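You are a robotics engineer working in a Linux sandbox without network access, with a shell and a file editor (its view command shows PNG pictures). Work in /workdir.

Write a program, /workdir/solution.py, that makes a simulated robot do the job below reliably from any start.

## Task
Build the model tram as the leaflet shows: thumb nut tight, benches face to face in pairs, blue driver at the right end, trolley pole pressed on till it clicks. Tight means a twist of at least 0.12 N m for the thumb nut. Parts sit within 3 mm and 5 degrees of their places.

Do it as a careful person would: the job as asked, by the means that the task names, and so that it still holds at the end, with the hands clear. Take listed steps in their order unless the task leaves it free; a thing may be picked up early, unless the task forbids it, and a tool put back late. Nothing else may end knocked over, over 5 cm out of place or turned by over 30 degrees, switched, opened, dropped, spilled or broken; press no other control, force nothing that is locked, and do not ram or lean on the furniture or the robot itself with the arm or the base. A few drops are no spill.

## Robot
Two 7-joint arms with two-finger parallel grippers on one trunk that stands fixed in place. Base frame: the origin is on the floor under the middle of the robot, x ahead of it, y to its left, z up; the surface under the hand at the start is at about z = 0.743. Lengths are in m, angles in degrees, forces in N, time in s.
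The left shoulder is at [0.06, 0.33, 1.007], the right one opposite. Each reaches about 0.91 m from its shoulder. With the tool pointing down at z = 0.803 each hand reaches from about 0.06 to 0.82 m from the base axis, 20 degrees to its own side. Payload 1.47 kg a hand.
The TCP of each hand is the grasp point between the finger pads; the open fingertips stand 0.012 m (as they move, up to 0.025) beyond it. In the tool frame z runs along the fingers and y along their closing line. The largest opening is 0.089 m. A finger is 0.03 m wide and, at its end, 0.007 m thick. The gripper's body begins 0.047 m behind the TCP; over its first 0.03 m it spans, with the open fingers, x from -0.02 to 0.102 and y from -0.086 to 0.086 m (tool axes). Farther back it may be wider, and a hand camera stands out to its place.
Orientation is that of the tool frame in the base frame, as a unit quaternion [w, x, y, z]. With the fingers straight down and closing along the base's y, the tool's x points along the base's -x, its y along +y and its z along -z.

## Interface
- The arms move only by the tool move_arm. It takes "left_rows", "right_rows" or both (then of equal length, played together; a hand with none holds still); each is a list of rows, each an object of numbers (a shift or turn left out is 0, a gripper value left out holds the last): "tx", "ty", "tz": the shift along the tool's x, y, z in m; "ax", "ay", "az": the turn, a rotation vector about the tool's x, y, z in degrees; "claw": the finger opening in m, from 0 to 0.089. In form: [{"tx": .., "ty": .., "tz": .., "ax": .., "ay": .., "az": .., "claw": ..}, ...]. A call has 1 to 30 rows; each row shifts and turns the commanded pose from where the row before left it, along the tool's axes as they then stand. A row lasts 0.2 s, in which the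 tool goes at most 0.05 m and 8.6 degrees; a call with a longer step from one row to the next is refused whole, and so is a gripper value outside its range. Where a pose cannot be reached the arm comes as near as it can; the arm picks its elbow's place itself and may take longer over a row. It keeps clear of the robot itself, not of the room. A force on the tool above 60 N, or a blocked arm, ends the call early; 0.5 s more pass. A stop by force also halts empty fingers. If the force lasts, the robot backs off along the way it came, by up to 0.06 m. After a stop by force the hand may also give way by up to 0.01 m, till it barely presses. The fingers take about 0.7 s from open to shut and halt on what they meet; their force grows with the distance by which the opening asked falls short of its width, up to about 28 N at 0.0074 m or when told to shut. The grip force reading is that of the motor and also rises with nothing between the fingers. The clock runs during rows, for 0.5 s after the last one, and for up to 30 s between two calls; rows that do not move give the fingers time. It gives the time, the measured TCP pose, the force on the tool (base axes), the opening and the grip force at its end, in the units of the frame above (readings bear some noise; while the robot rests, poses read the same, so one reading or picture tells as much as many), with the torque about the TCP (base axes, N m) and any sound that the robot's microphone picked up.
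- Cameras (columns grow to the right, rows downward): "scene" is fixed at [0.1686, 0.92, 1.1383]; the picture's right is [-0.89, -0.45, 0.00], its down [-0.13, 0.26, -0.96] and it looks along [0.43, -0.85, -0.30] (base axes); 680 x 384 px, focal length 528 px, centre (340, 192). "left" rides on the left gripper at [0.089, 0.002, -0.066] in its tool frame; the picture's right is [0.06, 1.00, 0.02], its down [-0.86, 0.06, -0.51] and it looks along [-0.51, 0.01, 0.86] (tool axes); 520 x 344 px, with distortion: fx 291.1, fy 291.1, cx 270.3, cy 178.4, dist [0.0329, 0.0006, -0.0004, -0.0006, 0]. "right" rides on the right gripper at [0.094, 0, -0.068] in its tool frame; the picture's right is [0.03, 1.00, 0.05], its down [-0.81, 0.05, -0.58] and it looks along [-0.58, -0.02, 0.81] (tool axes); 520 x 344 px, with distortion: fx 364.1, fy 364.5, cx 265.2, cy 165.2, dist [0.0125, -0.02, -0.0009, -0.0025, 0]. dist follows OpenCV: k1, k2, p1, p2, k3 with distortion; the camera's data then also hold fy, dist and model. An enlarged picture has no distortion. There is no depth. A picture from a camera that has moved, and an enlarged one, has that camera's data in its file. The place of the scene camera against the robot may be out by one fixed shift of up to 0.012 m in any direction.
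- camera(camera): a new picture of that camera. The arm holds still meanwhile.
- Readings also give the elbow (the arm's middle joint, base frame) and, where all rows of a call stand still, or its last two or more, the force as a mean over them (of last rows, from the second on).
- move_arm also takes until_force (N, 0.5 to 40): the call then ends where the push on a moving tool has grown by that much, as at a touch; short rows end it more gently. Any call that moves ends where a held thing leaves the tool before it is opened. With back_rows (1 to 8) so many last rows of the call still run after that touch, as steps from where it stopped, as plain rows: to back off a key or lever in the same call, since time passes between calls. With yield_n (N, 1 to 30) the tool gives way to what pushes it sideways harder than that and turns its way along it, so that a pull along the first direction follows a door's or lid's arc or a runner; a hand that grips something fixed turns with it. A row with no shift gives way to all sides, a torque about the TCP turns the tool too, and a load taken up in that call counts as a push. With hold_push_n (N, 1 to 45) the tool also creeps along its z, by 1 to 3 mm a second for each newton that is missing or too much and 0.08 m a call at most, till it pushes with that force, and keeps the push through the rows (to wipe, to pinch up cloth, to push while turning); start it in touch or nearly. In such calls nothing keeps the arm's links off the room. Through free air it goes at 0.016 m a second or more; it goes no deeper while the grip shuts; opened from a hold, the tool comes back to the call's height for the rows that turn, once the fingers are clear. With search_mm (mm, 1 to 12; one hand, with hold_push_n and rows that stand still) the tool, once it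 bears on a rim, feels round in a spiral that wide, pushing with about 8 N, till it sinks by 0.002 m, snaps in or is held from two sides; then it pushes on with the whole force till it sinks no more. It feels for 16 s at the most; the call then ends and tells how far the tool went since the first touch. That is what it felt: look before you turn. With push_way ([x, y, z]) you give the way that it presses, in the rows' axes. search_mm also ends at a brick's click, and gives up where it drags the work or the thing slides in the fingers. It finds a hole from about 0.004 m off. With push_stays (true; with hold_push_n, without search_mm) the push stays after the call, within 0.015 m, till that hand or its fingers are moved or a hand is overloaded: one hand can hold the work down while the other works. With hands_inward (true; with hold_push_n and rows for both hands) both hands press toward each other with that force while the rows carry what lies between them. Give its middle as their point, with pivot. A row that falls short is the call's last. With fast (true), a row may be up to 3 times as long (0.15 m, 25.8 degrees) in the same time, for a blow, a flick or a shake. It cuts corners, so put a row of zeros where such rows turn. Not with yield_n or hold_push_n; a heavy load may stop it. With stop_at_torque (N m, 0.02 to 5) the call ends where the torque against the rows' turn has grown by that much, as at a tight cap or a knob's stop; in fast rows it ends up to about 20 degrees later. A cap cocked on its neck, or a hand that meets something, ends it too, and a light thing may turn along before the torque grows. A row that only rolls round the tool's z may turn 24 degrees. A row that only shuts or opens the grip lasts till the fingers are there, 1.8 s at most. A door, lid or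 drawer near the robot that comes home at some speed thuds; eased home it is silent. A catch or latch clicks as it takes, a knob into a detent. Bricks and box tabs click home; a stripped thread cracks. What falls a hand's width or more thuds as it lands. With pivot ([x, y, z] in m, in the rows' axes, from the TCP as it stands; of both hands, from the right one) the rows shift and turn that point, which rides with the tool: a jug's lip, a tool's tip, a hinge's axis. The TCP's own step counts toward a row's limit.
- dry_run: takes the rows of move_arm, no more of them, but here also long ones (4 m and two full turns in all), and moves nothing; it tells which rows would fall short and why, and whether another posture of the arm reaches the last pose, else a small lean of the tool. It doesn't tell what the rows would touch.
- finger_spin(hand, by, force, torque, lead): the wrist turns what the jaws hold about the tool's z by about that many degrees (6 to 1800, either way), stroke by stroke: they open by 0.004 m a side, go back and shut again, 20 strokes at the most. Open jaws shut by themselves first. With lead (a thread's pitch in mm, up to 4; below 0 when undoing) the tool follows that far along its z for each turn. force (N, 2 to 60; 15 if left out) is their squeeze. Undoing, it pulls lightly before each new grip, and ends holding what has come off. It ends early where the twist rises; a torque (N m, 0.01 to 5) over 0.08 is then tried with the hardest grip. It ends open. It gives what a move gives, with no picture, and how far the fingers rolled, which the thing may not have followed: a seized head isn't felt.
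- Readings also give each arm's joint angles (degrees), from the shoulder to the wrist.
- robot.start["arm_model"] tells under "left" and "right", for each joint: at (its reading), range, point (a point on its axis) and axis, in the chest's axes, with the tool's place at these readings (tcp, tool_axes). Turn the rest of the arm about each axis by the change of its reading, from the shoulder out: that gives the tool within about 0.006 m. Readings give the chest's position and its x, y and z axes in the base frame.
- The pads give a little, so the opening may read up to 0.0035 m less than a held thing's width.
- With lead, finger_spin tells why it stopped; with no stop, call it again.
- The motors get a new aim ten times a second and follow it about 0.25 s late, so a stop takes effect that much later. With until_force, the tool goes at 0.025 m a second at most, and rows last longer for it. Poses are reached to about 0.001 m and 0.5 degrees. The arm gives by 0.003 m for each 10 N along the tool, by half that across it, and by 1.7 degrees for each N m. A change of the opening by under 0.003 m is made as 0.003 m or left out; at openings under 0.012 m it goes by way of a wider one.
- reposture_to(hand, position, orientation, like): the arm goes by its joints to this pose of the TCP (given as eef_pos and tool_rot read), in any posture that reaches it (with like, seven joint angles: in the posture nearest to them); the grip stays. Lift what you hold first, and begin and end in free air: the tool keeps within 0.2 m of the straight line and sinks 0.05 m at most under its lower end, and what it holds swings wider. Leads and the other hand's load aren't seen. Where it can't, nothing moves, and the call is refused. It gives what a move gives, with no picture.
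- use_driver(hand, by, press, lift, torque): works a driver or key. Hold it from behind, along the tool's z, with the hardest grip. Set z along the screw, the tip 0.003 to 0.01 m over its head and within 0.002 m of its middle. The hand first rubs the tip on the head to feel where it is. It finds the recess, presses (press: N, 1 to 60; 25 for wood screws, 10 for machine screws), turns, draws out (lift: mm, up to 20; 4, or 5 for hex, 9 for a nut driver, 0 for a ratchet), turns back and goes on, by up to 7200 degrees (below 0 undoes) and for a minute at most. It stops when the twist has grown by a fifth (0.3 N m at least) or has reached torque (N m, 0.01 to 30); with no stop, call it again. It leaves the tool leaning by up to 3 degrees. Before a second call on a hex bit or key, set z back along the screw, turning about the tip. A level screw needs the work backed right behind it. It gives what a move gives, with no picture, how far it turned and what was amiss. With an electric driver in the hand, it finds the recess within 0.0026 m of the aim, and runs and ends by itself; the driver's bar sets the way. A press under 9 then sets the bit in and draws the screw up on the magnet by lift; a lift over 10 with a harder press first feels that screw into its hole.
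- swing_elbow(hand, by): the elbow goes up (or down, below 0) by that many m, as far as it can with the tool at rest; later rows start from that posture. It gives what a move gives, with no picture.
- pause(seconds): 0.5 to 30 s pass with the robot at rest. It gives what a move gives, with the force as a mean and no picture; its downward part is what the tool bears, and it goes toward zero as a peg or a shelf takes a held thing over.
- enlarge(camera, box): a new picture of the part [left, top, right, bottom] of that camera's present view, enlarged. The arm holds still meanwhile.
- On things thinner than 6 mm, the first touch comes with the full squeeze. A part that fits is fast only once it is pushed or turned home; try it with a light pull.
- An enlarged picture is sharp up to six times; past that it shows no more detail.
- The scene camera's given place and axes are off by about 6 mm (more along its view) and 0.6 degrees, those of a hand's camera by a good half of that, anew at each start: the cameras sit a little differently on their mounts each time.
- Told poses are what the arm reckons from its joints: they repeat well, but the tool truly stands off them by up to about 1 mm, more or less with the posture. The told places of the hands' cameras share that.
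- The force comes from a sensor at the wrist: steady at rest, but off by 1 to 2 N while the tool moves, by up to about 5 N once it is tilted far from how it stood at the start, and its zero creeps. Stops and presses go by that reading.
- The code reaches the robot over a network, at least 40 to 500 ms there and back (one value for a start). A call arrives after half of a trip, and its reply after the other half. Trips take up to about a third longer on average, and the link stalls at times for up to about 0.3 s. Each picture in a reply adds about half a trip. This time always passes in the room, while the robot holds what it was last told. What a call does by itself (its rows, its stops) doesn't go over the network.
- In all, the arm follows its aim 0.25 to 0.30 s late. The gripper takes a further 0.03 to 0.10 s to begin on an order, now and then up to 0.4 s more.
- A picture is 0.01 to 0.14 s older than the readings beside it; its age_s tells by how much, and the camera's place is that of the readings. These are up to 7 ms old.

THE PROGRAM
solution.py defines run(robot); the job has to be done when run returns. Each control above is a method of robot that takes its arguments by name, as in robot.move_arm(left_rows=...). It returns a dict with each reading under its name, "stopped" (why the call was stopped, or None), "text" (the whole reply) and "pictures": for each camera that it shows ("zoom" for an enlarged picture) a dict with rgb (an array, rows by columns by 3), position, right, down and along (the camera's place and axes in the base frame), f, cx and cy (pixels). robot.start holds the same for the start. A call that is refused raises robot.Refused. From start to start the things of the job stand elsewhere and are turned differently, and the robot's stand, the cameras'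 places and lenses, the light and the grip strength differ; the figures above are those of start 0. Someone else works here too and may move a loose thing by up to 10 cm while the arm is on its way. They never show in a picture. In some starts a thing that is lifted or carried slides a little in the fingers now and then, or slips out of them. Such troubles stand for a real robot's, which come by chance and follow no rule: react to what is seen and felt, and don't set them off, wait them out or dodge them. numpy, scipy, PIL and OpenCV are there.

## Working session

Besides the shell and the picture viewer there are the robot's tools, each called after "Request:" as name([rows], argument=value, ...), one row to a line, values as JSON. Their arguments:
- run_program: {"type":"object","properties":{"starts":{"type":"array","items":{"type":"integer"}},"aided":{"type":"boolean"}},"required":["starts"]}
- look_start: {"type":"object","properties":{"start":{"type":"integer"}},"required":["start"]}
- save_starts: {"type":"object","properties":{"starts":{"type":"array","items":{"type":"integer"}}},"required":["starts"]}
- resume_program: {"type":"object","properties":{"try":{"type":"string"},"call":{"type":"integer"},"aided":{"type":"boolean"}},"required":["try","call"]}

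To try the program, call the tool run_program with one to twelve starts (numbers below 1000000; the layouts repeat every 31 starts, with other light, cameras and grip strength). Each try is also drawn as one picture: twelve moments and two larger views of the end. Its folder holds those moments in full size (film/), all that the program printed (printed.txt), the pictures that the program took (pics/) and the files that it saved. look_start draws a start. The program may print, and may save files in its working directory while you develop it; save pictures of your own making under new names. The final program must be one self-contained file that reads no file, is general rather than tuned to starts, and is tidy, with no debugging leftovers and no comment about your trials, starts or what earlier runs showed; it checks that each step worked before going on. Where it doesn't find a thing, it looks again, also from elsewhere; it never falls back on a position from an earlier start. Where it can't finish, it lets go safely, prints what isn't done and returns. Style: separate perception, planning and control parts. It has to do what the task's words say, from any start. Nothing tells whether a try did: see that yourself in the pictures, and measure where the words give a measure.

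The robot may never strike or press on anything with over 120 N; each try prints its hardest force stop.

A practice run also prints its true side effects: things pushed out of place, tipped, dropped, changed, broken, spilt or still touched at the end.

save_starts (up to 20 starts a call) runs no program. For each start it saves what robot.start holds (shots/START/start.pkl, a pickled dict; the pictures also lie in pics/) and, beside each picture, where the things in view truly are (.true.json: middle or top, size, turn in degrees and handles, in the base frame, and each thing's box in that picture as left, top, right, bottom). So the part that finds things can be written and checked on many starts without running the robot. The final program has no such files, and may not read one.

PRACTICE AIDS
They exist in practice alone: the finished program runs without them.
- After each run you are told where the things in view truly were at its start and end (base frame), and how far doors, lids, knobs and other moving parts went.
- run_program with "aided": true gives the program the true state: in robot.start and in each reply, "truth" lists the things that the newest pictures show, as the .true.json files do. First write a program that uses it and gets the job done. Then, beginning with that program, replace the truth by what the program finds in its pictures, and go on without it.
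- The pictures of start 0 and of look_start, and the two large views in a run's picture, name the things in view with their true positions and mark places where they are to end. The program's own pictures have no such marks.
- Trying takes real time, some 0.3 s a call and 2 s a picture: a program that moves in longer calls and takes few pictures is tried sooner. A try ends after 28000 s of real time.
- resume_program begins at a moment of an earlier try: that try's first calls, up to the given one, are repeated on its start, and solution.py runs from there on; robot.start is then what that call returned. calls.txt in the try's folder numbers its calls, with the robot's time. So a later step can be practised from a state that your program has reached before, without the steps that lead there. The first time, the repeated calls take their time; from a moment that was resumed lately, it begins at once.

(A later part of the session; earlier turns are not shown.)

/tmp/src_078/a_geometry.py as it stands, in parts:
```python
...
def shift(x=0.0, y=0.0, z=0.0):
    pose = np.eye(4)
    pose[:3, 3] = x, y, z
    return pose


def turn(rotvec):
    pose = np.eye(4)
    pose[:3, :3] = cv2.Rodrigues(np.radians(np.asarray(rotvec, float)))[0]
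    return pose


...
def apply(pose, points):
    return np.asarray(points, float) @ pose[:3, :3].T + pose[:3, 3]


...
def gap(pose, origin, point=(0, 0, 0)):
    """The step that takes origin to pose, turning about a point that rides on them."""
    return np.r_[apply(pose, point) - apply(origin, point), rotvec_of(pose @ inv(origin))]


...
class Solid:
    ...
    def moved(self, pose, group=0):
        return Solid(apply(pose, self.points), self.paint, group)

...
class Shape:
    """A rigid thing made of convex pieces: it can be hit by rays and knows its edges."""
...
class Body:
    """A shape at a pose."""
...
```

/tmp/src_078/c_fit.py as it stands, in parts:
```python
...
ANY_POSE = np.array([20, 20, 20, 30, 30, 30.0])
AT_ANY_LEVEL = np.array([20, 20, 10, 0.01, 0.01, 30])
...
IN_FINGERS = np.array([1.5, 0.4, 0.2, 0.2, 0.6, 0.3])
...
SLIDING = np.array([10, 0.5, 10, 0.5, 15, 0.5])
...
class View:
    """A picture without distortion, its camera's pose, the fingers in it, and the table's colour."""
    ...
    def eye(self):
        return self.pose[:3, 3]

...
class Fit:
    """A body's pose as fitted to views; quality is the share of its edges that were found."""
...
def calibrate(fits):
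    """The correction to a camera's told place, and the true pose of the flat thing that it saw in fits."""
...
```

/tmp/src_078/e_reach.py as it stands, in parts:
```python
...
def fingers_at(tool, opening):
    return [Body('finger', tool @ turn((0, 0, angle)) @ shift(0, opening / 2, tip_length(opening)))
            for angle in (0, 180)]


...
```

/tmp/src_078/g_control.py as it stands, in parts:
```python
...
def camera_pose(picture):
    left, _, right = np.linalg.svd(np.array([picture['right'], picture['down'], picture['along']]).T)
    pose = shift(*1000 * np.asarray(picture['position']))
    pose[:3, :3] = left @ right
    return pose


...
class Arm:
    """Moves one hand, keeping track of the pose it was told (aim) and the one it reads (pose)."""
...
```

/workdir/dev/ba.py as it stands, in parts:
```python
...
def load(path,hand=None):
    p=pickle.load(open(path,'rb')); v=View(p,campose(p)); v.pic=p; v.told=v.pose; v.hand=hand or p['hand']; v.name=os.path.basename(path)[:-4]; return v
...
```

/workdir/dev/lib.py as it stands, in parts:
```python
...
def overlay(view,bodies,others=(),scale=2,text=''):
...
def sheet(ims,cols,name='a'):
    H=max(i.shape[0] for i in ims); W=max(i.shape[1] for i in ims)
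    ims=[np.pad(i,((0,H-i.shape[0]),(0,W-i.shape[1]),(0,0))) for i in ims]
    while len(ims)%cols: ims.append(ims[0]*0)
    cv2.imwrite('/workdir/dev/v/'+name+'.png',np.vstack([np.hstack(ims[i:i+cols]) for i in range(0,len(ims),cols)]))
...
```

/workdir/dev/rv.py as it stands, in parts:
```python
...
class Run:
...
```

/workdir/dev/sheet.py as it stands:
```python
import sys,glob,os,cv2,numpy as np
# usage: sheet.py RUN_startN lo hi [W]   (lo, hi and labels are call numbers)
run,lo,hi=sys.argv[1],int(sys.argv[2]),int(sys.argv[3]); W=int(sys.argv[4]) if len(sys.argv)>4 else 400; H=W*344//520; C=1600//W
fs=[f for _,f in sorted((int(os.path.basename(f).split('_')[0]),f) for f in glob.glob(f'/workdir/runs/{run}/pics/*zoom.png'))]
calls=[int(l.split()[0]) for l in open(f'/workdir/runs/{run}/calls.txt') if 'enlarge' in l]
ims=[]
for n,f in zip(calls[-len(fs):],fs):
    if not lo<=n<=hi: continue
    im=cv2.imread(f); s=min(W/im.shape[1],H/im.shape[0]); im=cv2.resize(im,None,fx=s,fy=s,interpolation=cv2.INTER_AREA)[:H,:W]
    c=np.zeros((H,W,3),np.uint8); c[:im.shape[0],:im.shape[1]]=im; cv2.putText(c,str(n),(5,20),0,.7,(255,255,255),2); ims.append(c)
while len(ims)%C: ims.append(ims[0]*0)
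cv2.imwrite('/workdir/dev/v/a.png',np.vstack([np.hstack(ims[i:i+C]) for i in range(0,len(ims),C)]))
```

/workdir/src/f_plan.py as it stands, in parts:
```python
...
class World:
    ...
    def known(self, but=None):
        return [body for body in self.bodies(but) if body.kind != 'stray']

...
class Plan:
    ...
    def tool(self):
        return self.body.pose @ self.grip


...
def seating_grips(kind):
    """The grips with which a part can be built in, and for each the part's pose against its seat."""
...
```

```bash
cd /workdir && sed -n 140,200p src/g_control.py; sed -n 1,150p src/d_detect.py; ls runs/*/views.pkl | wc -l; du -sh runs; ls dev
```

```text
    def press_till_click(self, forces):
        """Pushes along the tool with one force after the other till a click is heard, and eases off."""
        for force in forces:
            if not self.clicked:
                self.play([{}] * 15, hold_push_n=force)
        self.play([{}] * 15, hold_push_n=1)
        self.aim, self.offset = self.pose, np.zeros(6)

    def bear_down(self, force, rows, **options):
        """Runs rows while pushing straight down."""
        self.play(rows, hold_push_n=force, push_way=(-self.pose[2, :3]).tolist(), **options)
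        self.aim, self.offset = self.pose, np.zeros(6)

    def travel(self, poses, table):
        """Follows a route leg by leg; on long ways the elbow drifts to a side, and is put back up in between."""
        done = 0
        while done < len(poses):
            is_askew = self._is_askew(table)
            if is_askew and done:
                self._straighten()
            count = 1 if is_askew and not done else self._leg(poses[done:done + 15], table)
            self.follow(poses[done:done + count], 25 if self.load else 49)
            done += count

    def _leg(self, poses, table):
        """How many of some poses can be followed before the elbow may have drifted near a wall."""
        outward = SIDES[self.side] * (np.array(poses)[:, 1, 3] - self.pose[1, 3])
        drift = 13 * np.arange(1, len(poses) + 1) + 0.5 * np.maximum(0, outward)
        return max(2, int((drift < table.wall_gap(self.elbow) - 95).sum()))

    def _is_askew(self, table):
        way, elbow = unit(Posture(self.pose, self.side).wrist - shoulder(self.side)), self.elbow - shoulder(self.side)
        hinge = unit(np.cross(Z, way))
        outward = SIDES[self.side] * heading((elbow @ np.cross(way, hinge), elbow @ hinge))
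        return abs(self.joints[2]) > 40 or not -25 < outward < (6 if table.wall_gap(self.elbow) < 145 else 25)

    def _straighten(self):
        goal = within_reach(shift(z=70) @ self.aim, self.side)
        posture, like = Posture(goal, self.side), self.joints * (0, 1, 0, 1, 0, 1, 0)
        if abs(self.roll + wrap(posture.roll - self.roll)) > 168:
            return
        like[[0, 4, 6]] = SIDES[self.side] * np.array([-heading(posture.wrist - shoulder(self.side)),
                                                       posture.twist, posture.roll])
        with contextlib.suppress(self.robot.Refused):
            self._read(self.robot.reposture_to(
                hand=self.side, position=(goal[:3, 3] / 1000).tolist(), like=like.tolist(),
                orientation=np.roll(Rotation.from_matrix(goal[:3, :3]).as_quat(), 1).tolist()))
            self.aim = self.pose if self.stopped else goal

    def twist(self, angle, rate, **options):
        """Rolls the tool about its own axis, and tells whether it got all the way."""
        self.aim, count = self.aim @ turn(Z * angle), int(abs(angle) / rate) + 1
        return self.play([{'az': angle / count}] * count, **options)

    def set_opening(self, opening):
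        self.play([{'claw': float(np.clip(opening, 0, WIDEST)) / 1000}])

    def open_wide(self):
        if self.opening < WIDEST - 4:
            self.set_opening(WIDEST)



# ======================================================================================
# Perception: recognising the things in a picture
# ======================================================================================

def grown(mask, pixels):
    return cv2.dilate(mask.astype(np.uint8), np.ones((2 * pixels + 1,) * 2, np.uint8)) > 0


def stout(mask, pixels):
    """The parts of a mask that are thicker than some pixels each way."""
    return grown(~grown(~mask, pixels), pixels)


def largest_patch(mask):
    labels = cv2.connectedComponents(mask.astype(np.uint8))[1]
    return mask & (labels == np.bincount(labels[mask], minlength=1).argmax())


def steepness(view):
    """How fast the colour changes at each pixel, as a share of itself."""
    light = np.log(cv2.GaussianBlur(view.soft, (0, 0), 1) + 10)
    return np.hypot(*[norm(slope) for slope in np.gradient(light, axis=(0, 1))])


def silhouette(view, pixels):
    """The mask of the convex hull of some pixels."""
    mask = np.zeros(view.size[::-1], np.uint8)
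    if len(pixels):
        cv2.fillConvexPoly(mask, cv2.convexHull(pixels.clip(-5000, 5000).astype(np.int32)), 1)
    return mask > 0


def pixel_grid(low, high, cell):
    return np.stack(np.meshgrid(*[np.arange(a, b + cell, cell) for a, b in zip(low, high)]), -1)


class Sketch:
    """A coarse drawing of the paints that a body would show in a view, and a ring around them."""

    def __init__(self, view, body, others=(), cells=36):
        corners = view.project(body.hull).clip(-2000, 2500)
        self.cell = max(1.0, 2 * body.shape.radius / max(view.pixel_size(body.middle), 0.02) / cells)
        self.grid = pixel_grid(corners.min(0) - 3 * self.cell, corners.max(0) + 3 * self.cell, self.cell)
        _, _, paint, owner = cast([body, *others], view.eye, view.rays(self.grid.reshape(-1, 2)))
        self.paint, owner = paint.reshape(self.grid.shape[:2]), owner.reshape(self.grid.shape[:2])
        self.inside = owner == 0
        self.ring = grown(self.inside, 3) & ~grown(self.inside, 1)


def is_hidden(view, body, others):
    return Sketch(view, body, others).inside.sum() < 0.25 * Sketch(view, body).inside.sum()


class Evidence:
    """How well each paint would explain each pixel of a view, beside what is known to be there."""
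    WARMER = np.float32([0.6, 0.15, -0.79])

    def __init__(self, view, known):
        self.view = view
        self.match = self._match_paints()
        fingers = [silhouette(view, view.project(apply(finger.pose, solid.points)))
                   for finger in view.fingers for solid in finger.shape.solids]
        self.open = ~grown(np.any(fingers, 0), int(view.f / 50))
        self.table = stout(self.open & (self.match[0] > 0.5), 2)
        ground = [np.argwhere(self.table)[:, ::-1],
                  *[view.project(body.hull) for body in known if body.kind != 'leaflet']]
        self.within = ~grown(~silhouette(view, np.vstack(ground)), 2)
        self.explain(known)

    def _match_paints(self):
        rgb = cv2.GaussianBlur(self.view.soft, (0, 0), min(1.5, self.view.f / 1200))
        rgb *= (COLOURS['table'] / self.view.green).astype(np.float32)
        green = np.float32(COLOURS['table'])
        share = rgb @ green / (green @ green)
        cast_off = rgb - share[..., None] * green
        off_green = norm(cast_off - 0.65 * dot(cast_off, self.WARMER) * self.WARMER) / (1.2 + 0.045 * norm(rgb))
        if (off_green < 0.6).mean() > 0.05:
            exposure = np.clip(np.median(share[off_green < 0.6]), 0.5, 2)
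            rgb, share = rgb / exposure, share / exposure
        hue, light = tint(rgb), lightness(rgb)
        match = [1 / (1 + off_green ** 6 + (share / 1.9) ** 12 + (0.33 / (share + 0.01)) ** 8)]
        lit_table = match[0] / (1 + (0.55 / (share + 0.01)) ** 10)
        for paint_hue, paint_light in zip(TINTS[1:], LIGHTNESSES[1:]):
            depth = np.clip(hue @ paint_hue / (paint_hue @ paint_hue + 1e-6), 0.5, 1.4)
            miss = norm((hue - depth[..., None] * paint_hue) / (0.17 + np.array([0.12, 0.33]) * norm(paint_hue))) ** 2
            lighter = light - paint_light
            miss += (lighter / np.where(lighter > 0, 0.55, 0.95)) ** 2
            match.append((1 - lit_table) / (1 + (miss / 2) ** 2))
        return np.array(match, np.float32)

    def explain(self, known):
        """Works out which pixels the table and the known bodies leave unexplained."""
        view, self.known = self.view, known
        grid = pixel_grid((0, 0), view.size, 3)
        depth, _, paint, owner = cast(self.known, view.eye, view.rays(grid.reshape(-1, 2)))
        rows, columns = ((np.arange(n) + 1) // 3 for n in view.size[::-1])
        self.depth, paint, owner = (a.reshape(grid.shape[:2])[rows][:, columns] for a in (depth, paint, owner))
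        slack = int(np.clip(view.f / 250, 2, 8))
        expected = np.max([self.match[p] * grown(paint == p, slack) for p in np.unique(paint)], 0)
        printed = [number for number, body in enumerate(self.known) if body.kind == 'leaflet']
        expected[grown(np.isin(owner, printed), 3 * slack)] = 1
        self.covered = grown(owner >= 0, slack)
        explained = np.where(self.covered, np.maximum(np.minimum(1, 2.5 * expected), self.match[0]), expected)
        self.strange = (1 - explained) * self.open
        seeming = 0.4 * (1 - self.match[0]) + 0.6 * self.match
        self.gain = (seeming * self.strange + (1.4 * self.match - 1) * explained * ~self.covered) * self.open
        self.lead = self.gain + (self.match - expected) * explained * self.covered * self.open

    def blurred_lead(self, paints, spot, blur):
        lead = np.zeros_like(self.lead)
        for paint in np.unique(paints):
            lead[paint] = cv2.blur(self.lead[paint], (int(3 * blur / self.view.pixel_size(spot)) | 1,) * 2)
        return lead

    def blobs(self):
        """The pixels of each unexplained patch on the table, the largest first."""
        mask = self.within & (self.strange > 0.5)
        mask = cv2.morphologyEx(mask.astype(np.uint8), cv2.MORPH_CLOSE, np.ones((3, 3), np.uint8))
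        labels = cv2.connectedComponents(mask)[1]
        kept = labels[stout(mask > 0, int(np.clip(self.view.f / 200, 2, 12)))]
        return sorted((np.argwhere(labels == k)[:, ::-1] for k in np.unique(kept)), key=len, reverse=True)

    def main_blobs(self):
        """The blobs that show whole, or in the middle of the picture."""
        return [blob for blob in self.blobs()
                if self.wholeness(blob) > 0.9 or self.view.shows(blob, self.view.size / 3).any()]

    def sharpness(self, blob):
        """The share of a blob's free border that is a sharp edge; it is small for a shadow."""
        mask, edges = self.mask(blob), grown(steepness(self.view) > 0.085, 3)
        border = grown(mask, 1) & (mask == 0) & ~grown(self.covered, 4)
        return (edges & border).sum() / (border.sum() + 10)

    def mask(self, blob):
        mask = np.zeros_like(self.strange)
        mask[blob[:, 1], blob[:, 0]] = 1
        return mask

    def wholeness(self, blob):
        """The share of a blob's border that is not cut off by a finger or by the picture's edge."""
        mask = np.pad(self.mask(blob), 5)
        return np.pad(self.open, 5)[grown(mask, 5) & ~grown(mask, 4)].mean()

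    def is_worth_a_look(self, blob, spot):
        """Whether a blob is whole, of a part's size at least, and still unexplained."""
        area = self.strange[blob[:, 1], blob[:, 0]].sum()
        return area > 0.4 * len(blob) and area * self.view.pixel_size(spot) ** 2 > 60 and self.wholeness(blob) > 0.8

168
9.6G	runs
at.py
ba.py
ba2.py
base0.py
build.py
collect.py
corr4.pkl
drop.py
e1.py
e2.py
e3.py
e4.py
ed.py
ik.py
ik2.py
last.py
lg.sh
lib.py
log.py
models0.py
mont.py
montage.py
mv.py
ortho.py
probe.py
probe2.py
rv.py
sheet.py
sl.py
sl.sh
stop_roof.py
t1.py
t10.py
t11.py
t12.py
t13.py
t14.py
t15.py
t16.py
t17.py
t18.py
t19.py
t2.py
t20.py
t21.py
t22.py
t23.py
t24.py
t25.py
t26.py
t27.py
t28.py
t29.py
t3.py
t30.py
t31.py
t32.py
t33.py
t34.py
t35.py
t36.py
t37.py
t38.py
t39.py
t4.py
t40.py
t41.py
t42.py
t43.py
t44.py
t45.py
t46.py
t47.py
t48.py
t49.py
t5.py
t50.py
t51.py
t52.py
t53.py
t54.py
t55.py
t56.py
t6.py
t60.py
t61.py
t62.py
t63.py
t64.py
t7.py
t70.py
t71.py
t72.py
t73.py
t74.py
t75.py
t76.py
t77.py
t8.py
t9.py
tr.py
truth.py
v
x1.py
x2.py
x3.py
```

Request:
save_starts(starts=[228])

```text
shots/228: start.pkl, pics/000_scene.true.json, pics/000_right.true.json, pics/000_left.true.json
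```

```bash
cd /workdir && sed -n 200,235p src/g_control.py; sed -n 150,215p src/d_detect.py; grep -n "def seating_grips" -A14 src/f_plan.py; python3 dev/sheet.py 078_start228 1 110 200
```

```text
    def holds(self):
        """Whether the fingers stand at the width of what they should hold."""
        return max(0.5, self.width - 3.5) < self.opening < self.width + 2

    def check_grip(self):
        if self.load and ('left the tool' in (self.stopped or '') or self.opening < min(3.0, 0.3 * self.width)):
            dropped, self.load = self.carried, None
            raise Lost(f'the {dropped.kind} slipped out of the fingers', dropped.kind, dropped.middle)

    def picture(self, points=None):
        """A view through the hand's camera: all that it sees, or enlarged around points."""
        lens = self.lens
        size = np.array(lens['rgb'].shape[1::-1])
        low, high = np.zeros(2), size
        if points is not None:
            local = apply(inv(self.pose @ self.mount), points)
            flat = np.clip(local[:, :2] / np.maximum(local[:, 2:], 1), -1.2, 1.2)
            pixels = flat * (1 + lens['dist'][0] * dot(flat, flat)) * lens['f'] + (lens['cx'], lens['cy'])
            low, high = np.clip(pixels.min(0) - 2, 0, size), np.clip(pixels.max(0) + 2, 0, size)
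        half = size / 2 * np.clip(((high - low) / size).max(), 0.17, 1)
        middle = np.clip((low + high) / 2, half, size - half)
        box = np.rint(np.r_[middle - half, middle + half]).astype(int).tolist()
        picture = self.robot.enlarge(camera=self.side, box=box)['pictures']['zoom']
        view = View(picture, camera_pose(picture) @ self.correction, fingers_at(self.pose, self.opening), self.green)
        self.green = view.green
        return view


class Rig:
    """Both arms over the table: while one works, the other waits at its own side."""

    def __init__(self, robot, world):
        self.world, self.arms = world, {side: Arm(robot, side) for side in SIDES}

    @property

    def denies(self, body):
        """Whether a body should show, but does not."""
        score, shown = self.rate(body)
        if shown > 0.9 and body.kind == 'stray':
            return self.strange[silhouette(self.view, self.view.project(body.hull))].mean() < 0.17
        return shown > 0.9 and score < 0.3

    def levels(self, blob, table_level):
        """The heights of the level surfaces that lie behind a blob."""
        rays = self.view.rays(blob[::1 + len(blob) // 300])
        depth, normal, _, owner = cast(self.known, self.view.eye, rays)
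        heights = np.where(owner < 0, table_level, self.view.eye[2] + depth * rays[:, 2])[normal[:, 2] > 0.99]
        values, counts = np.unique(heights.round(1), return_counts=True)
        return [values[k] for k in np.argsort(-counts)[:3] if counts[k] > 0.1 * len(heights)] or [table_level]

    def _cells(self, image, grid, cell):
        image = cv2.blur(image, (int(cell) | 1,) * 2)
        return self.view.sample(grid, image) * self.view.shows(grid)

    def slide(self, body, blob, cache):
        """The body slid along its level to where it best explains a blob, and its score there."""
        view, sketch = self.view, Sketch(self.view, body)
        key = round(sketch.cell, 1)
        if key not in cache:
            grid = pixel_grid(blob.min(0) - 44 * sketch.cell, blob.max(0) + 44 * sketch.cell, sketch.cell)
            cache[key] = grid, *(self._cells(image, grid, sketch.cell) for image in (self.mask(blob), self.strange)), {}
        grid, own, strange, gains = cache[key]

        def summed(image, mask):
            return cv2.matchTemplate(image, mask.astype(np.float32), cv2.TM_CCORR)

        area = max(sketch.inside.sum(), 1)
        score = -0.4 * summed(strange, sketch.ring) / max(sketch.ring.sum(), 1)
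        for paint in np.unique(sketch.paint[sketch.inside]):
            if paint not in gains:
                gains[paint] = self._cells(self.gain[paint], grid, sketch.cell)
            score += summed(gains[paint], sketch.inside & (sketch.paint == paint)) / area
        covered = summed(own, sketch.inside)
        score = np.where(covered < 0.1 * area, -1, score + 0.4 * covered / max(own.sum(), 1))
        row, column = np.unravel_index(score.argmax(), score.shape)
        middle = view.on_level(view.project(body.middle) + grid[row, column] - sketch.grid[0, 0], body.middle[2])
        return score.max(), body.at(shift(*(middle - body.middle)) @ body.pose)

    def beside(self, body):
        return [other for other in self.known if not body.is_same(other)]

    def rate(self, body):
        """How well a body's paints match what shows of it, and which share of it shows."""
        sketch = Sketch(self.view, body, self.beside(body), 64)
        pixels = np.clip(np.rint(sketch.grid).astype(int), 0, self.view.size - 1)
        at = pixels[..., 1], pixels[..., 0]
        shown = self.view.shows(sketch.grid) & self.open[at]
        inside, ring = sketch.inside & shown, sketch.ring & shown
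        if not inside.any():
            return 0.0, 0.0
        match = self.match[(sketch.paint, *at)]
        agree = 0.4 + 0.6 * match - 1.4 * self.match[0][at] * (1 - match)
        score = agree[inside].mean() - 0.4 * self.strange[at][ring].sum() / max(ring.sum(), 1)
        return score, inside.sum() / Sketch(self.view, body, (), 64).inside.sum()


def coverage(view, body, blob):
    """The share of a blob that lies within a body's outline."""
    return silhouette(view, view.project(body.hull))[blob[:, 1], blob[:, 0]].mean()

219:def seating_grips(kind):
220-    """The grips with which a part can be built in, and for each the part's pose against its seat."""
221-    tip, width = SEATING_GRIPS[kind]
222-    found = [(likeness @ shift(*tip) @ turn(Z * flip) @ DOWN @ shift(z=-tip_length(width)), width, 0.0, inv(likeness))
223-             for flip in (0, 180) for likeness in likenesses(kind)]
224-    *grips, endings = map(np.array, zip(*found))
225-    return Grips(*grips), endings
226-
227-
228-@functools.cache
229-def handover_costs(kind):
230-    """For each moving grip and each seating grip, a cost for how narrowly the two hands miss each other."""
231-    grips, (seatings, _) = moving_grips(kind), seating_grips(kind)
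232-    costs = np.full((len(grips.poses), len(seatings.poses)), np.inf)
233-    for k, n in np.ndindex(costs.shape) if SHAPES[kind].radius > 35 else ():
```

View /workdir/dev/v/a.png

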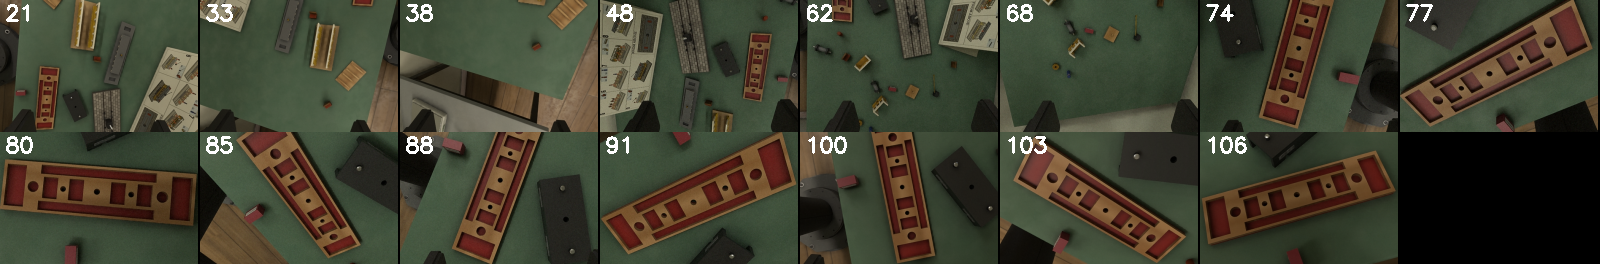

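```bash
cd /workdir/dev && cat > u228.py <<'E'
from lib import *
import json
run='/workdir/runs/078_start228'
fs=[f for _,f in sorted((int(os.path.basename(f).split('_')[0]),f) for f in glob.glob(f'{run}/pics/*zoom.png'))]
calls=[int(l.split()[0]) for l in open(f'{run}/calls.txt') if 'enlarge' in l]
F=dict(zip(calls[-len(fs):],fs))
def pic(n):
    d=json.load(open(F[n][:-3]+'json')); d['rgb']=cv2.imread(F[n])[...,::-1].copy(); return d
class R: start=pickle.load(open('/workdir/shots/228/start.pkl','rb'))
arm=Arm(R,'right')
green=View(pic(48),np.eye(4)).green
def view(n,opening=88):
    p=pic(n); c=camera_pose(p); tool=c@inv(arm.told_mount)
    v=View(p,c@arm.correction,fingers_at(tool,opening),green); v.tool=tool; return v
if os.path.exists('/tmp/c228.pkl'): arm.correction,level=pickle.load(open('/tmp/c228.pkl','rb'))
else:
    floor=Body('floor',shift(435,-44,736)@turn(Z*-94)); fits=[]
    for n in (74,77,80,85,88,91):
        v=view(n); rough=Fit(floor,[v],freedom=AT_ANY_LEVEL,reach=14); fits.append(Fit(rough.body,[v],freedom=ANY_POSE,reach=2)); floor=rough.body; print(fits[-1].quality)
    arm.correction,p=calibrate(fits); level=p[2,3]; pickle.dump((arm.correction,level),open('/tmp/c228.pkl','wb')); print(gap(arm.correction,np.eye(4)),level)
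E
cat > u1.py <<'E'
from u228 import *
grips,_=seating_grips('bench'); ims=[]
for a,b in ((699,700),(703,704),(1306,1307),(1310,1311)):
    vs=[view(a,24),view(b,24)]; tool=vs[0].tool
    best=None
    for g in grips.poses:
        held=Body('bench',tool@inv(g))
        if apply(inv(held.pose),vs[0].eye)[0]<0: break
    for fr,re in ((IN_FINGERS,2),(SLIDING,10)):
        f=Fit(held,vs,[],fr,re,tool[:3,:3]); print(a,re,round(f.quality,2),gap(inv(tool)@f.pose,inv(tool)@held.pose))
        if a in(699,1306): ims.append(overlay(vs[1],[f.body],scale=1.5,text=f'{b} {re}'))
sheet(ims,2)
E
python3 u1.py
```

```text
0.9216641190154056
0.830972823998868
0.872059767213097
0.7785084106932011
0.9157268914805479
0.8912943855599268
[-5.31 -0.49  1.5  -0.59  0.68  0.04] 734.9225149103073
699 2 0.59 [ 1.86 -0.25  0.32 -0.09 -0.52  0.13]
699 10 0.76 [-2.59 -0.4   6.63 -0.17  4.66  0.4 ]
703 2 0.51 [ 2.04 -0.26  0.14 -0.08  0.11  0.22]
703 10 0.57 [ 5.22 -1.19  4.54 -0.95 14.24  2.08]
1306 2 0.52 [ 0.94 -0.14 -0.09 -0.08 -1.36  0.08]
1306 10 0.63 [ 9.35 -0.58  8.69  0.07 36.55  0.5 ]
1310 2 0.6 [ 0.82 -1.74  0.25 -0.3  -0.41 -0.22]
1310 10 0.59 [ 6.59 -2.53 -0.22  0.23  9.02  0.63]
```

View /workdir/dev/v/a.png

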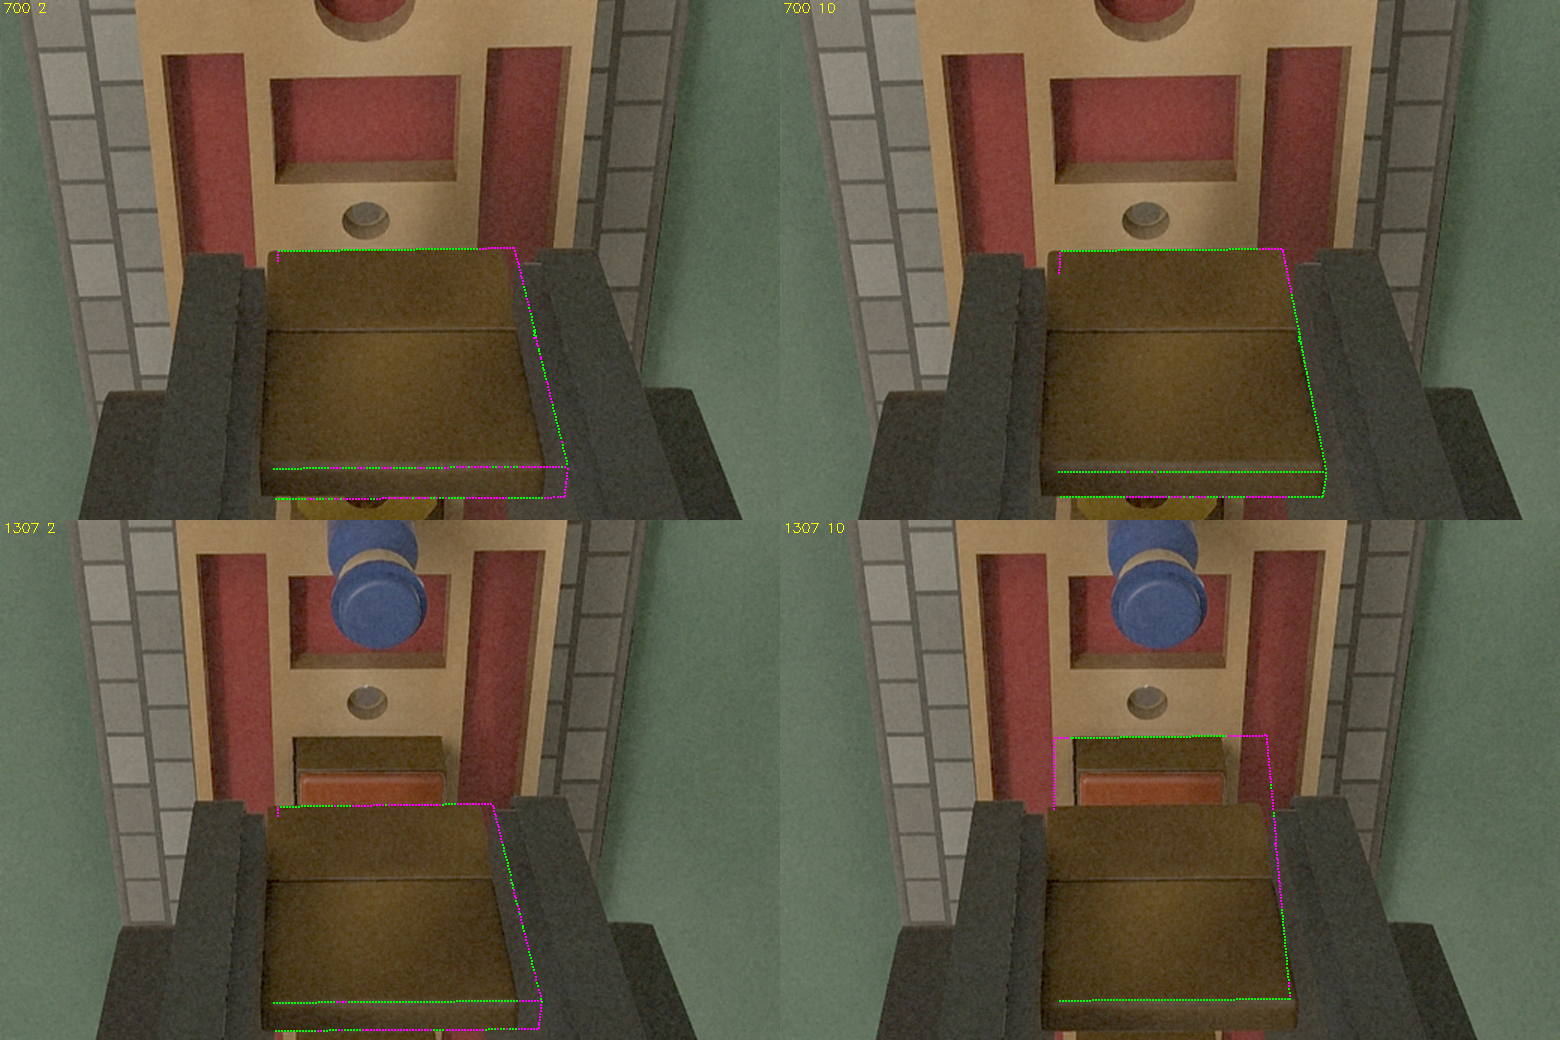

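```bash
cd /workdir/dev && grep -n "def fingers_at" -B22 -A8 ../src/*.py | cut -d- -f3- | cut -c1-170; cat log.py | head -70
```

```text
        """Zero in comfort, growing toward the arm's limits, and infinite past them."""
        def past(value, easy, limit):
            return np.maximum(0, (value - easy) / (limit - easy))

        shares = np.array([past(self.stretch, 615, 647), past(self.stretch, 260, 170),
                           past(np.abs(self.roll), 125, 165), past(self.bend, 125, 160)])
        return np.where(shares.max(0) < 1, 3 * (shares ** 2).sum(0) + 3 * np.minimum(1, past(self.bend, 22, 5)), np.inf)


def within_reach(poses, side):
    """Tool poses drawn in toward the shoulder as far as the arm's length asks."""
    posture, poses = Posture(poses, side), poses.copy()
    outward = unit((posture.wrist - shoulder(side))[..., :2])
    poses[..., :2, 3] -= outward * np.maximum(0, posture.stretch - 644)[..., None]
    return poses


def tip_length(opening):
    """How far the fingertips stand beyond the TCP."""
    return np.sqrt(54.7 ** 2 - (opening / 2 - 9.4) ** 2) - 29.7


../src/e_reach.py:69:def fingers_at(tool, opening):
    return [Body('finger', tool @ turn((0, 0, angle)) @ shift(0, opening / 2, tip_length(opening)))
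            for angle in (0, 180)]


def lean_and_yaw(pose, side, roll=None):
    """A tool's lean off the vertical, and its yaw counted on from the middle of the wrist's range."""
    lean = swing(-Z, pose[:3, 2])
    posture = Posture(pose, side)


# ---------------- dev logging ----------------
import pickle, time, traceback, sys, base64, zlib
np.set_printoptions(precision=2,suppress=True,linewidth=220)
_L={'n':0,'t':0,'views':[],'truth':{}}
def log(*a): print(f"[{_L['n']} {_L['t']:.0f}s]",*a,file=_L['f'],flush=True)
class Proxy:
    def __init__(s,r): s._r=r; s.start=r.start; s.Refused=r.Refused
    def __getattr__(s,name):
        def call(**k):
            _L['n']+=1
            try: r=getattr(s._r,name)(**k)
            except s.Refused as e: log('REFUSED',name,e); raise
            _L['t']=r.get('time_s',_L['t']); tr=r.get('truth'); _L['last']=r
            if tr: _L['truth']=tr; _L['truths'].append((_L['n'],tr))
            std=('time_s','left_','right_','chest','truth','left joints allow','right joints allow')
            extra=[l for l in r['text'].splitlines() if l.strip() and not l.startswith(std)]
            if name in('finger_spin',) or name=='dry_run' and 'every row is in reach' not in r['text'] or name=='move_arm' and (r['stopped'] and 'until_force' not in k and 'stop_at_torque' not in k or any(w in ' '.join(extra) for w in ('heard','reach','left the','leant','search','slid'))): log('   <',name,' | '.join(extra)[:420])
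            if name=='reposture_to': log('   reposture',k['hand'],np.round(k['like']),'from',_L['job'].rig.arms[k['hand']].joints.round(),'to',np.round(r[k['hand']+'_joint angles']),'miss',1000*(np.array(r[k['hand']+'_eef_pos'])-k['position']),extra)
            if 'right_elbow' in r and _L['n']>110: _L['elbow']=min(_L.get('elbow',(999,)),*[(round(float(_L['job'].world.table.wall_gap(1000*np.array(r[s+'_elbow'])))),s,_L['n']) for s in SIDES])
            if 'hold_push_n' in k: log('   < pushed',k['hold_push_n'],*[(r[s+'_ft_force'],r[s+'_eef_pos'][2]) for s in SIDES if s+'_rows' in k])
            return r
        return call
def _wrap(cls,name,before=None,after=None):
    old=getattr(cls,name)
    def new(*a,**k):
        if before: before(*a,**k)
        r=old(*a,**k)
        if after: after(r,*a,**k)
        return r
    setattr(cls,name,new)
def _pack(b): return b and (b.kind,b.pose,None if b.shape is SHAPES.get(b.kind) else [(s.points,s.paint) for s in b.shape.solids],b.examined)
def _unpack(p):
    if not p: return None
    b=Body(p[0],p[1],p[2] and Shape([Solid(*s) for s in p[2]])); b.examined=p[3]; return b
def _state(job):
    w=job.world; t=w.table
    return dict(loose=[_pack(b) for b in w.loose],model={k:_pack(b) for k,b in w.model.items()},reserved=[_pack(b) for b in w.reserved],table=(t.level,t.frame,t.low,t.high,_pack(t.leaflet)),
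      arms={s:dict(aim=a.aim,correction=a.correction,green=a.green,load=_pack(a.load),width=a.width) for s,a in job.rig.arms.items()})
def _restore(job,st):
    w=job.world; t=w.table; w.loose=[_unpack(p) for p in st['loose']]; w.model={k:_unpack(p) for k,p in st['model'].items()}; w.reserved=[_unpack(p) for p in st['reserved']]
    t.level,t.frame,t.low,t.high,l=st['table']; t.leaflet=_unpack(l)
    for s,d in st['arms'].items(): job.rig.arms[s].home=shift(400,160*SIDES[s],1060)@DOWN; job.rig.arms[s].__dict__.update(d); job.rig.arms[s].load=_unpack(d['load'])
def _pic(v,a,*_):
    v.n=_L['n']; _L['views'].append(dict(n=v.n,side=a.side,f=v.f,cx=v.centre[0]+.5,cy=v.centre[1]+.5,pose=v.pose,tool=a.pose,opening=a.opening,green=v.green,tag=sys._getframe(2).f_code.co_name,state=_state(_L['job']),truth=_L['truth']))
_wrap(Arm,'picture',after=_pic)
def _fit(r,f,body,views,*a,**k):
    who=sys._getframe(2).f_code.co_name
    if who!='__init__':
        g=gap(f.pose,body.pose,body.shape.middle); log(f'    fit {who} {body.kind} q={f.quality:.2f} n={f.count}',f.axes.T@g)
_wrap(Fit,'__init__',after=_fit)
_wrap(World,'note',before=lambda w,b: log('    note',b.kind,b.middle.round(),round(heading(b.pose[:,0])),b.pose[2,:3]))
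_wrap(Job,'__init__',after=lambda r,j,*a: _L.update(job=j))
_wrap(Job,'move',before=lambda j,p,seat=None: p and log('PLAN',seat and seat.name,p.side,p.body.kind,p.body.middle.round(),f'cost {p.cost:.1f} w{p.width} lean {angle_between((p.body.pose@p.grip)[:3,2],-Z):.0f}','up',p.body.pose[2,:3].round(1),p.manner.upper() if p.manner!='exact' else 'seat' if p.goal is None else f'handover {p.goal[:3,3].round()}' if p.onward else f'{p.goal[:3,3].round()} {p.goal[2,:3].round(1)} to {angle_between((p.goal@p.grip)[:3,2],-Z):.0f}'))
_wrap(Job,'recover',before=lambda j,s: log('SETBACK',s[-1],len(s)))
_wrap(Job,'advance',before=lambda j,s: _L['states'].__setitem__(_L['n'],_state(j)))
_wrap(Hands,'_height',after=lambda r,h,a,s: log(f'  HEIGHT {s.name} {r:.2f} F',a.force,'T',a.torque,'off',apply(inv(h.world.place_of(s)),a.carried.pose[:3,3])))
_wrap(Hands,'_grasp',after=lambda r,h,a,p: log(f'  grasp {a.opening:.1f}/{p.width}',gap(a.load.pose,inv(p.grip)),a.force))
_wrap(Arm,'settle',after=lambda r,a,g,t=3: t>1 and log('    settled',gap(a.pose,g),'offset',a.offset))
_wrap(Eyes,'_calibrate',after=lambda r,e,a,f: log('CAL',a.side,round(r,2),gap(a.correction,np.eye(4))))
_wrap(Table,'outline',after=lambda r,T: log('TABLE',round(heading(T.frame[:,0]),1),T.frame[:2,3],T.low,T.high,T.leaflet and T.leaflet.middle))
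_wrap(Arm,'twist',before=lambda a,*_,**k: setattr(a,'_f',a.force),after=lambda r,a,an,*_,**k: (k or an==4) and log('    spun',a.pose[:3,3],round(a.opening,1),a._f,a.force,a.torque,a.roll,a.stopped and a.stopped[:17],_L['last'][OTHER[a.side]+'_ft_force']))
_wrap(Arm,'feel',after=lambda r,a,g,s,f=4: a.load and s<2 and log('    felt',r,f'{a.pose[2,3]-g[2,3]:.2f} above goal; xy',(a.pose-g)[:2,3],'F',a.force))
_wrap(Hands,'_slip_in',after=lambda r,h,a,s,e,l,_: log('    slipped in: F',a.force,'at',apply(inv(h.world.place_of(s)),a.carried.pose[:3,3])))
_wrap(Eyes,'_pin_down',after=lambda r,e,k,s,sp,kn=None: (log('  PIN',k,s.round(),round(sp),r and (r.middle.round(),r.pose[2,:3].round(2)),round(_L.get('score',0),2)),_L['pins'].append(([v['n'] for v in _L['views'][-3:]],k,s,sp,[_pack(b) for b in e.world.known(kn)],_pack(r)))))
_wrap(Sighting,'__init__',after=lambda r,s,*a,**k: _L.update(score=s.score))
_wrap(Eyes,'inspect_model',before=lambda e:_L.update(insp=len(e.world.unchecked)),after=lambda r,e: _L['insp'] and log('INSPECTED',_L['insp'],[b.kind for b in r]))
_wrap(Eyes,'_is_seated_after_all',after=lambda r,e,s: log('SECOND LOOK',s.name,r))
_wrap(Hands,'_feel_rim',before=lambda h,a,s:_L.update(lp=a.load.pose),after=lambda r,h,a,s: log('RIM',s.name,gap(a.load.pose,_L['lp'])[:3]))
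```

```bash
cd /workdir/dev && grep -n "'finger'" ../src/*.py | cut -c1-260; grep -n "def finger_solids" -A8 ../src/*.py | cut -c1-200; cat > u2.py <<'E'
from rv import *
# collect first line_up views of all kinds from the recent logged runs
out=[]
for d in sorted(glob.glob('/workdir/runs/*/views.pkl')):
    name=d.split('/')[-2]
    if int(name[:3])<45: continue
    try: R=Run(name)
    except Exception as e: continue
    ns=list(R.meta); prev=None
    for i,n in enumerate(ns):
        m=R.meta[n]
        if m['tag']=='line_up' and i and R.meta[ns[i-1]]['tag']=='locate':
            l=m['state']['arms'][m['side']]['load']
            if l: out.append((name,l[0],[n]+([n+1] if n+1 in R.meta else [])))
pickle.dump(out,open('/tmp/lineups.pkl','wb'))
import collections; print(collections.Counter(k for _,k,_ in out), len({n for n,_,_ in out}))
E
python3 u2.py | tail -1
```

```text
../src/b_kit.py:11:    'kerb': (46, 43, 38), 'white': (150, 146, 135), 'skin': (115, 90, 62), 'finger': (30, 29, 25),
../src/b_kit.py:127:    return [block(29, (0, 2), (-36, -0.5), 'finger'), block(31, (2, 7.1), (-37, 0), 'finger'),
../src/b_kit.py:128:            block(16, (7.1, 14), (-45, -8.2), 'finger'), Solid(links, 'finger')]
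../src/b_kit.py:137:    'finger': finger_solids(),
../src/e_reach.py:70:    return [Body('finger', tool @ turn((0, 0, angle)) @ shift(0, opening / 2, tip_length(opening)))
../src/e_reach.py:93:            block((-57, -31), 32, (-122, -80), 'finger'), block((73, 113), 40, (-102, -62), 'finger'),
../src/e_reach.py:94:            Solid([(x, y, z) for x, z in ((37, -120), (37, -140), (85, -90), (85, -105)) for y in (-9, 9)], 'finger')]
../src/e_reach.py:99:                  for solid in SHAPES['finger'].solids]
../src/b_kit.py:124:def finger_solids():
../src/b_kit.py-125-    """One finger and its links; the origin is at the tip of its pad, z runs toward the tip."""
../src/b_kit.py-126-    links = np.vstack([block(28, (2, 16), (-40, -34)).points, block(28, (-8, 54), (-75, -62)).points])
../src/b_kit.py-127-    return [block(29, (0, 2), (-36, -0.5), 'finger'), block(31, (2, 7.1), (-37, 0), 'finger'),
../src/b_kit.py-128-            block(16, (7.1, 14), (-45, -8.2), 'finger'), Solid(links, 'finger')]
../src/b_kit.py-129-
../src/b_kit.py-130-
../src/b_kit.py-131-SHAPES = {kind: Shape(solids) for kind, solids in {
../src/b_kit.py-132-    'plinth': plinth_solids(), 'wheelset': wheelset_solids(), 'truck': truck_solids(), 'floor': floor_solids(),
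Counter({'bench': 365, 'wheelset': 191, 'side': 189, 'cab': 168, 'box': 167, 'truck': 94, 'floor': 91, 'nut': 90, 'driver': 90, 'passenger': 87, 'roof': 83, 'pole': 28}) 103
```

```bash
cd /workdir/dev && cat > u3.py <<'E'
from rv import *
import collections
L=pickle.load(open('/tmp/lineups.pkl','rb')); res=collections.defaultdict(list); R=None; t0=time.time()
part=int(sys.argv[1]); names=sorted({n for n,_,_ in L})[part::2]
def tips(tool,opening):
    return Body('finger',tool,Shape([s.moved(f.pose) for f in fingers_at(np.eye(4),opening) for s in f.shape.solids[:3]]))
for name,kind,ns in L:
    if kind!='bench' or name not in names: continue
    if not R or not R.dir.endswith(name): R=Run(name)
    vs=[R.view(n) for n in ns]; v=vs[0]; ax=v.tool[:3,:3]; others=v.world.known()
    a=Fit(v.held,vs,others,IN_FINGERS,2,ax); b=Fit(v.held,vs,others,SLIDING,10,ax)
    for w in vs: w.fingers=[]
    f=Fit(tips(v.tool,v.opening),vs,[v.held,*others],(1,2,.2,.01,.01,.01),3,ax)
    g=lambda f,p: gap(inv(v.tool)@f.pose,inv(v.tool)@p)
    res[name,v.side].append((ns[0],g(f,v.tool),f.quality,g(a,v.held.pose),a.quality,g(b,v.held.pose),b.quality,gap(v.arm['correction'],np.eye(4))))
pickle.dump(dict(res),open(f'/tmp/u3_{part}.pkl','wb')); print(time.time()-t0)
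E
export OMP_NUM_THREADS=1; (python3 u3.py 0 & python3 u3.py 1; wait) | tail -2; cat > u4.py <<'E'
import pickle,numpy as np
np.set_printoptions(precision=1,suppress=True,linewidth=200)
res={**pickle.load(open('/tmp/u3_0.pkl','rb')),**pickle.load(open('/tmp/u3_1.pkl','rb'))}
m=np.array([[np.median([r[1][1] for r in v]),np.std([r[1][1] for r in v]),np.median([r[3][1] for r in v]),v[0][7][0],np.median([r[2] for r in v]),k[1]=='left',np.median([r[1][0] for r in v])] for k,v in res.items()])
print(len(m),'finger y pct',np.percentile(m[:,0],[0,2,10,50,90,98,100]).round(2).tolist(),'within-run sd',m[:,1].mean().round(2),'q',np.percentile(m[:,4],[0,10,50]).round(2).tolist(),'x',np.percentile(m[:,6],[0,10,50,90,100]).round(2).tolist())
print(np.corrcoef(m[:,[0,2,3,5]].T).round(2).tolist())
for k,v in sorted(res.items()):
    for r in v:
        if r[6]>r[4]+.08: print(k,r[0],'fing %.1f'%r[1][1],'q %.2f %.2f'%(r[4],r[6]),r[5])
E
python3 u4.py
```

```text
56.71169996261597
57.172455072402954
157 finger y pct [-0.91, -0.75, -0.49, -0.08, 0.36, 0.5, 1.08] within-run sd 0.1 q [0.63, 0.7, 0.77] x [-2.43, -1.92, -1.57, -1.18, -0.78]
[[1.0, 0.82, -0.15, -0.3], [0.82, 1.0, 0.01, -0.26], [-0.15, 0.01, 1.0, 0.24], [-0.3, -0.26, 0.24, 1.0]]
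('045_start21', 'right') 397 fing -0.2 q 0.65 0.74 [-1.2 -0.3  5.  -0.   1.9 -0.2]
('045_start21', 'right') 481 fing -0.1 q 0.73 0.85 [ 0.5 -0.1  2.8  0.   2.7 -0. ]
('045_start25', 'right') 723 fing 0.6 q 0.75 0.84 [-1.3  0.6  3.4 -0.   3.5  0.1]
('046_start106', 'right') 651 fing 0.2 q 0.31 0.61 [ -1.3  -0.1   6.1   0.5 -13.6   0.2]
('059_start149', 'right') 476 fing 0.1 q 0.74 0.83 [ 0.4  0.   2.5 -0.1  3.1 -0. ]
('059_start154', 'right') 451 fing 0.6 q 0.62 0.78 [-0.5  0.6  3.4  0.2  0.8 -0.2]
('060_start141', 'right') 583 fing 0.4 q 0.68 0.78 [-1.3  0.4  2.8 -0.   3.  -0.1]
('060_start174', 'right') 506 fing -0.0 q 0.53 0.71 [-3.1 -2.   5.1  0.2 -4.6  0.1]
('069_start207', 'right') 570 fing 0.2 q 0.63 0.81 [-0.3  0.2  3.8  0.1  2.2 -0.1]
```

```bash
cd /workdir && python3 dev/sheet.py 078_start228 1440 1800 200; python3 -c "
from PIL import Image; print(Image.open('dev/v/a.png').size)"
```

```text
(1600, 1716)
```

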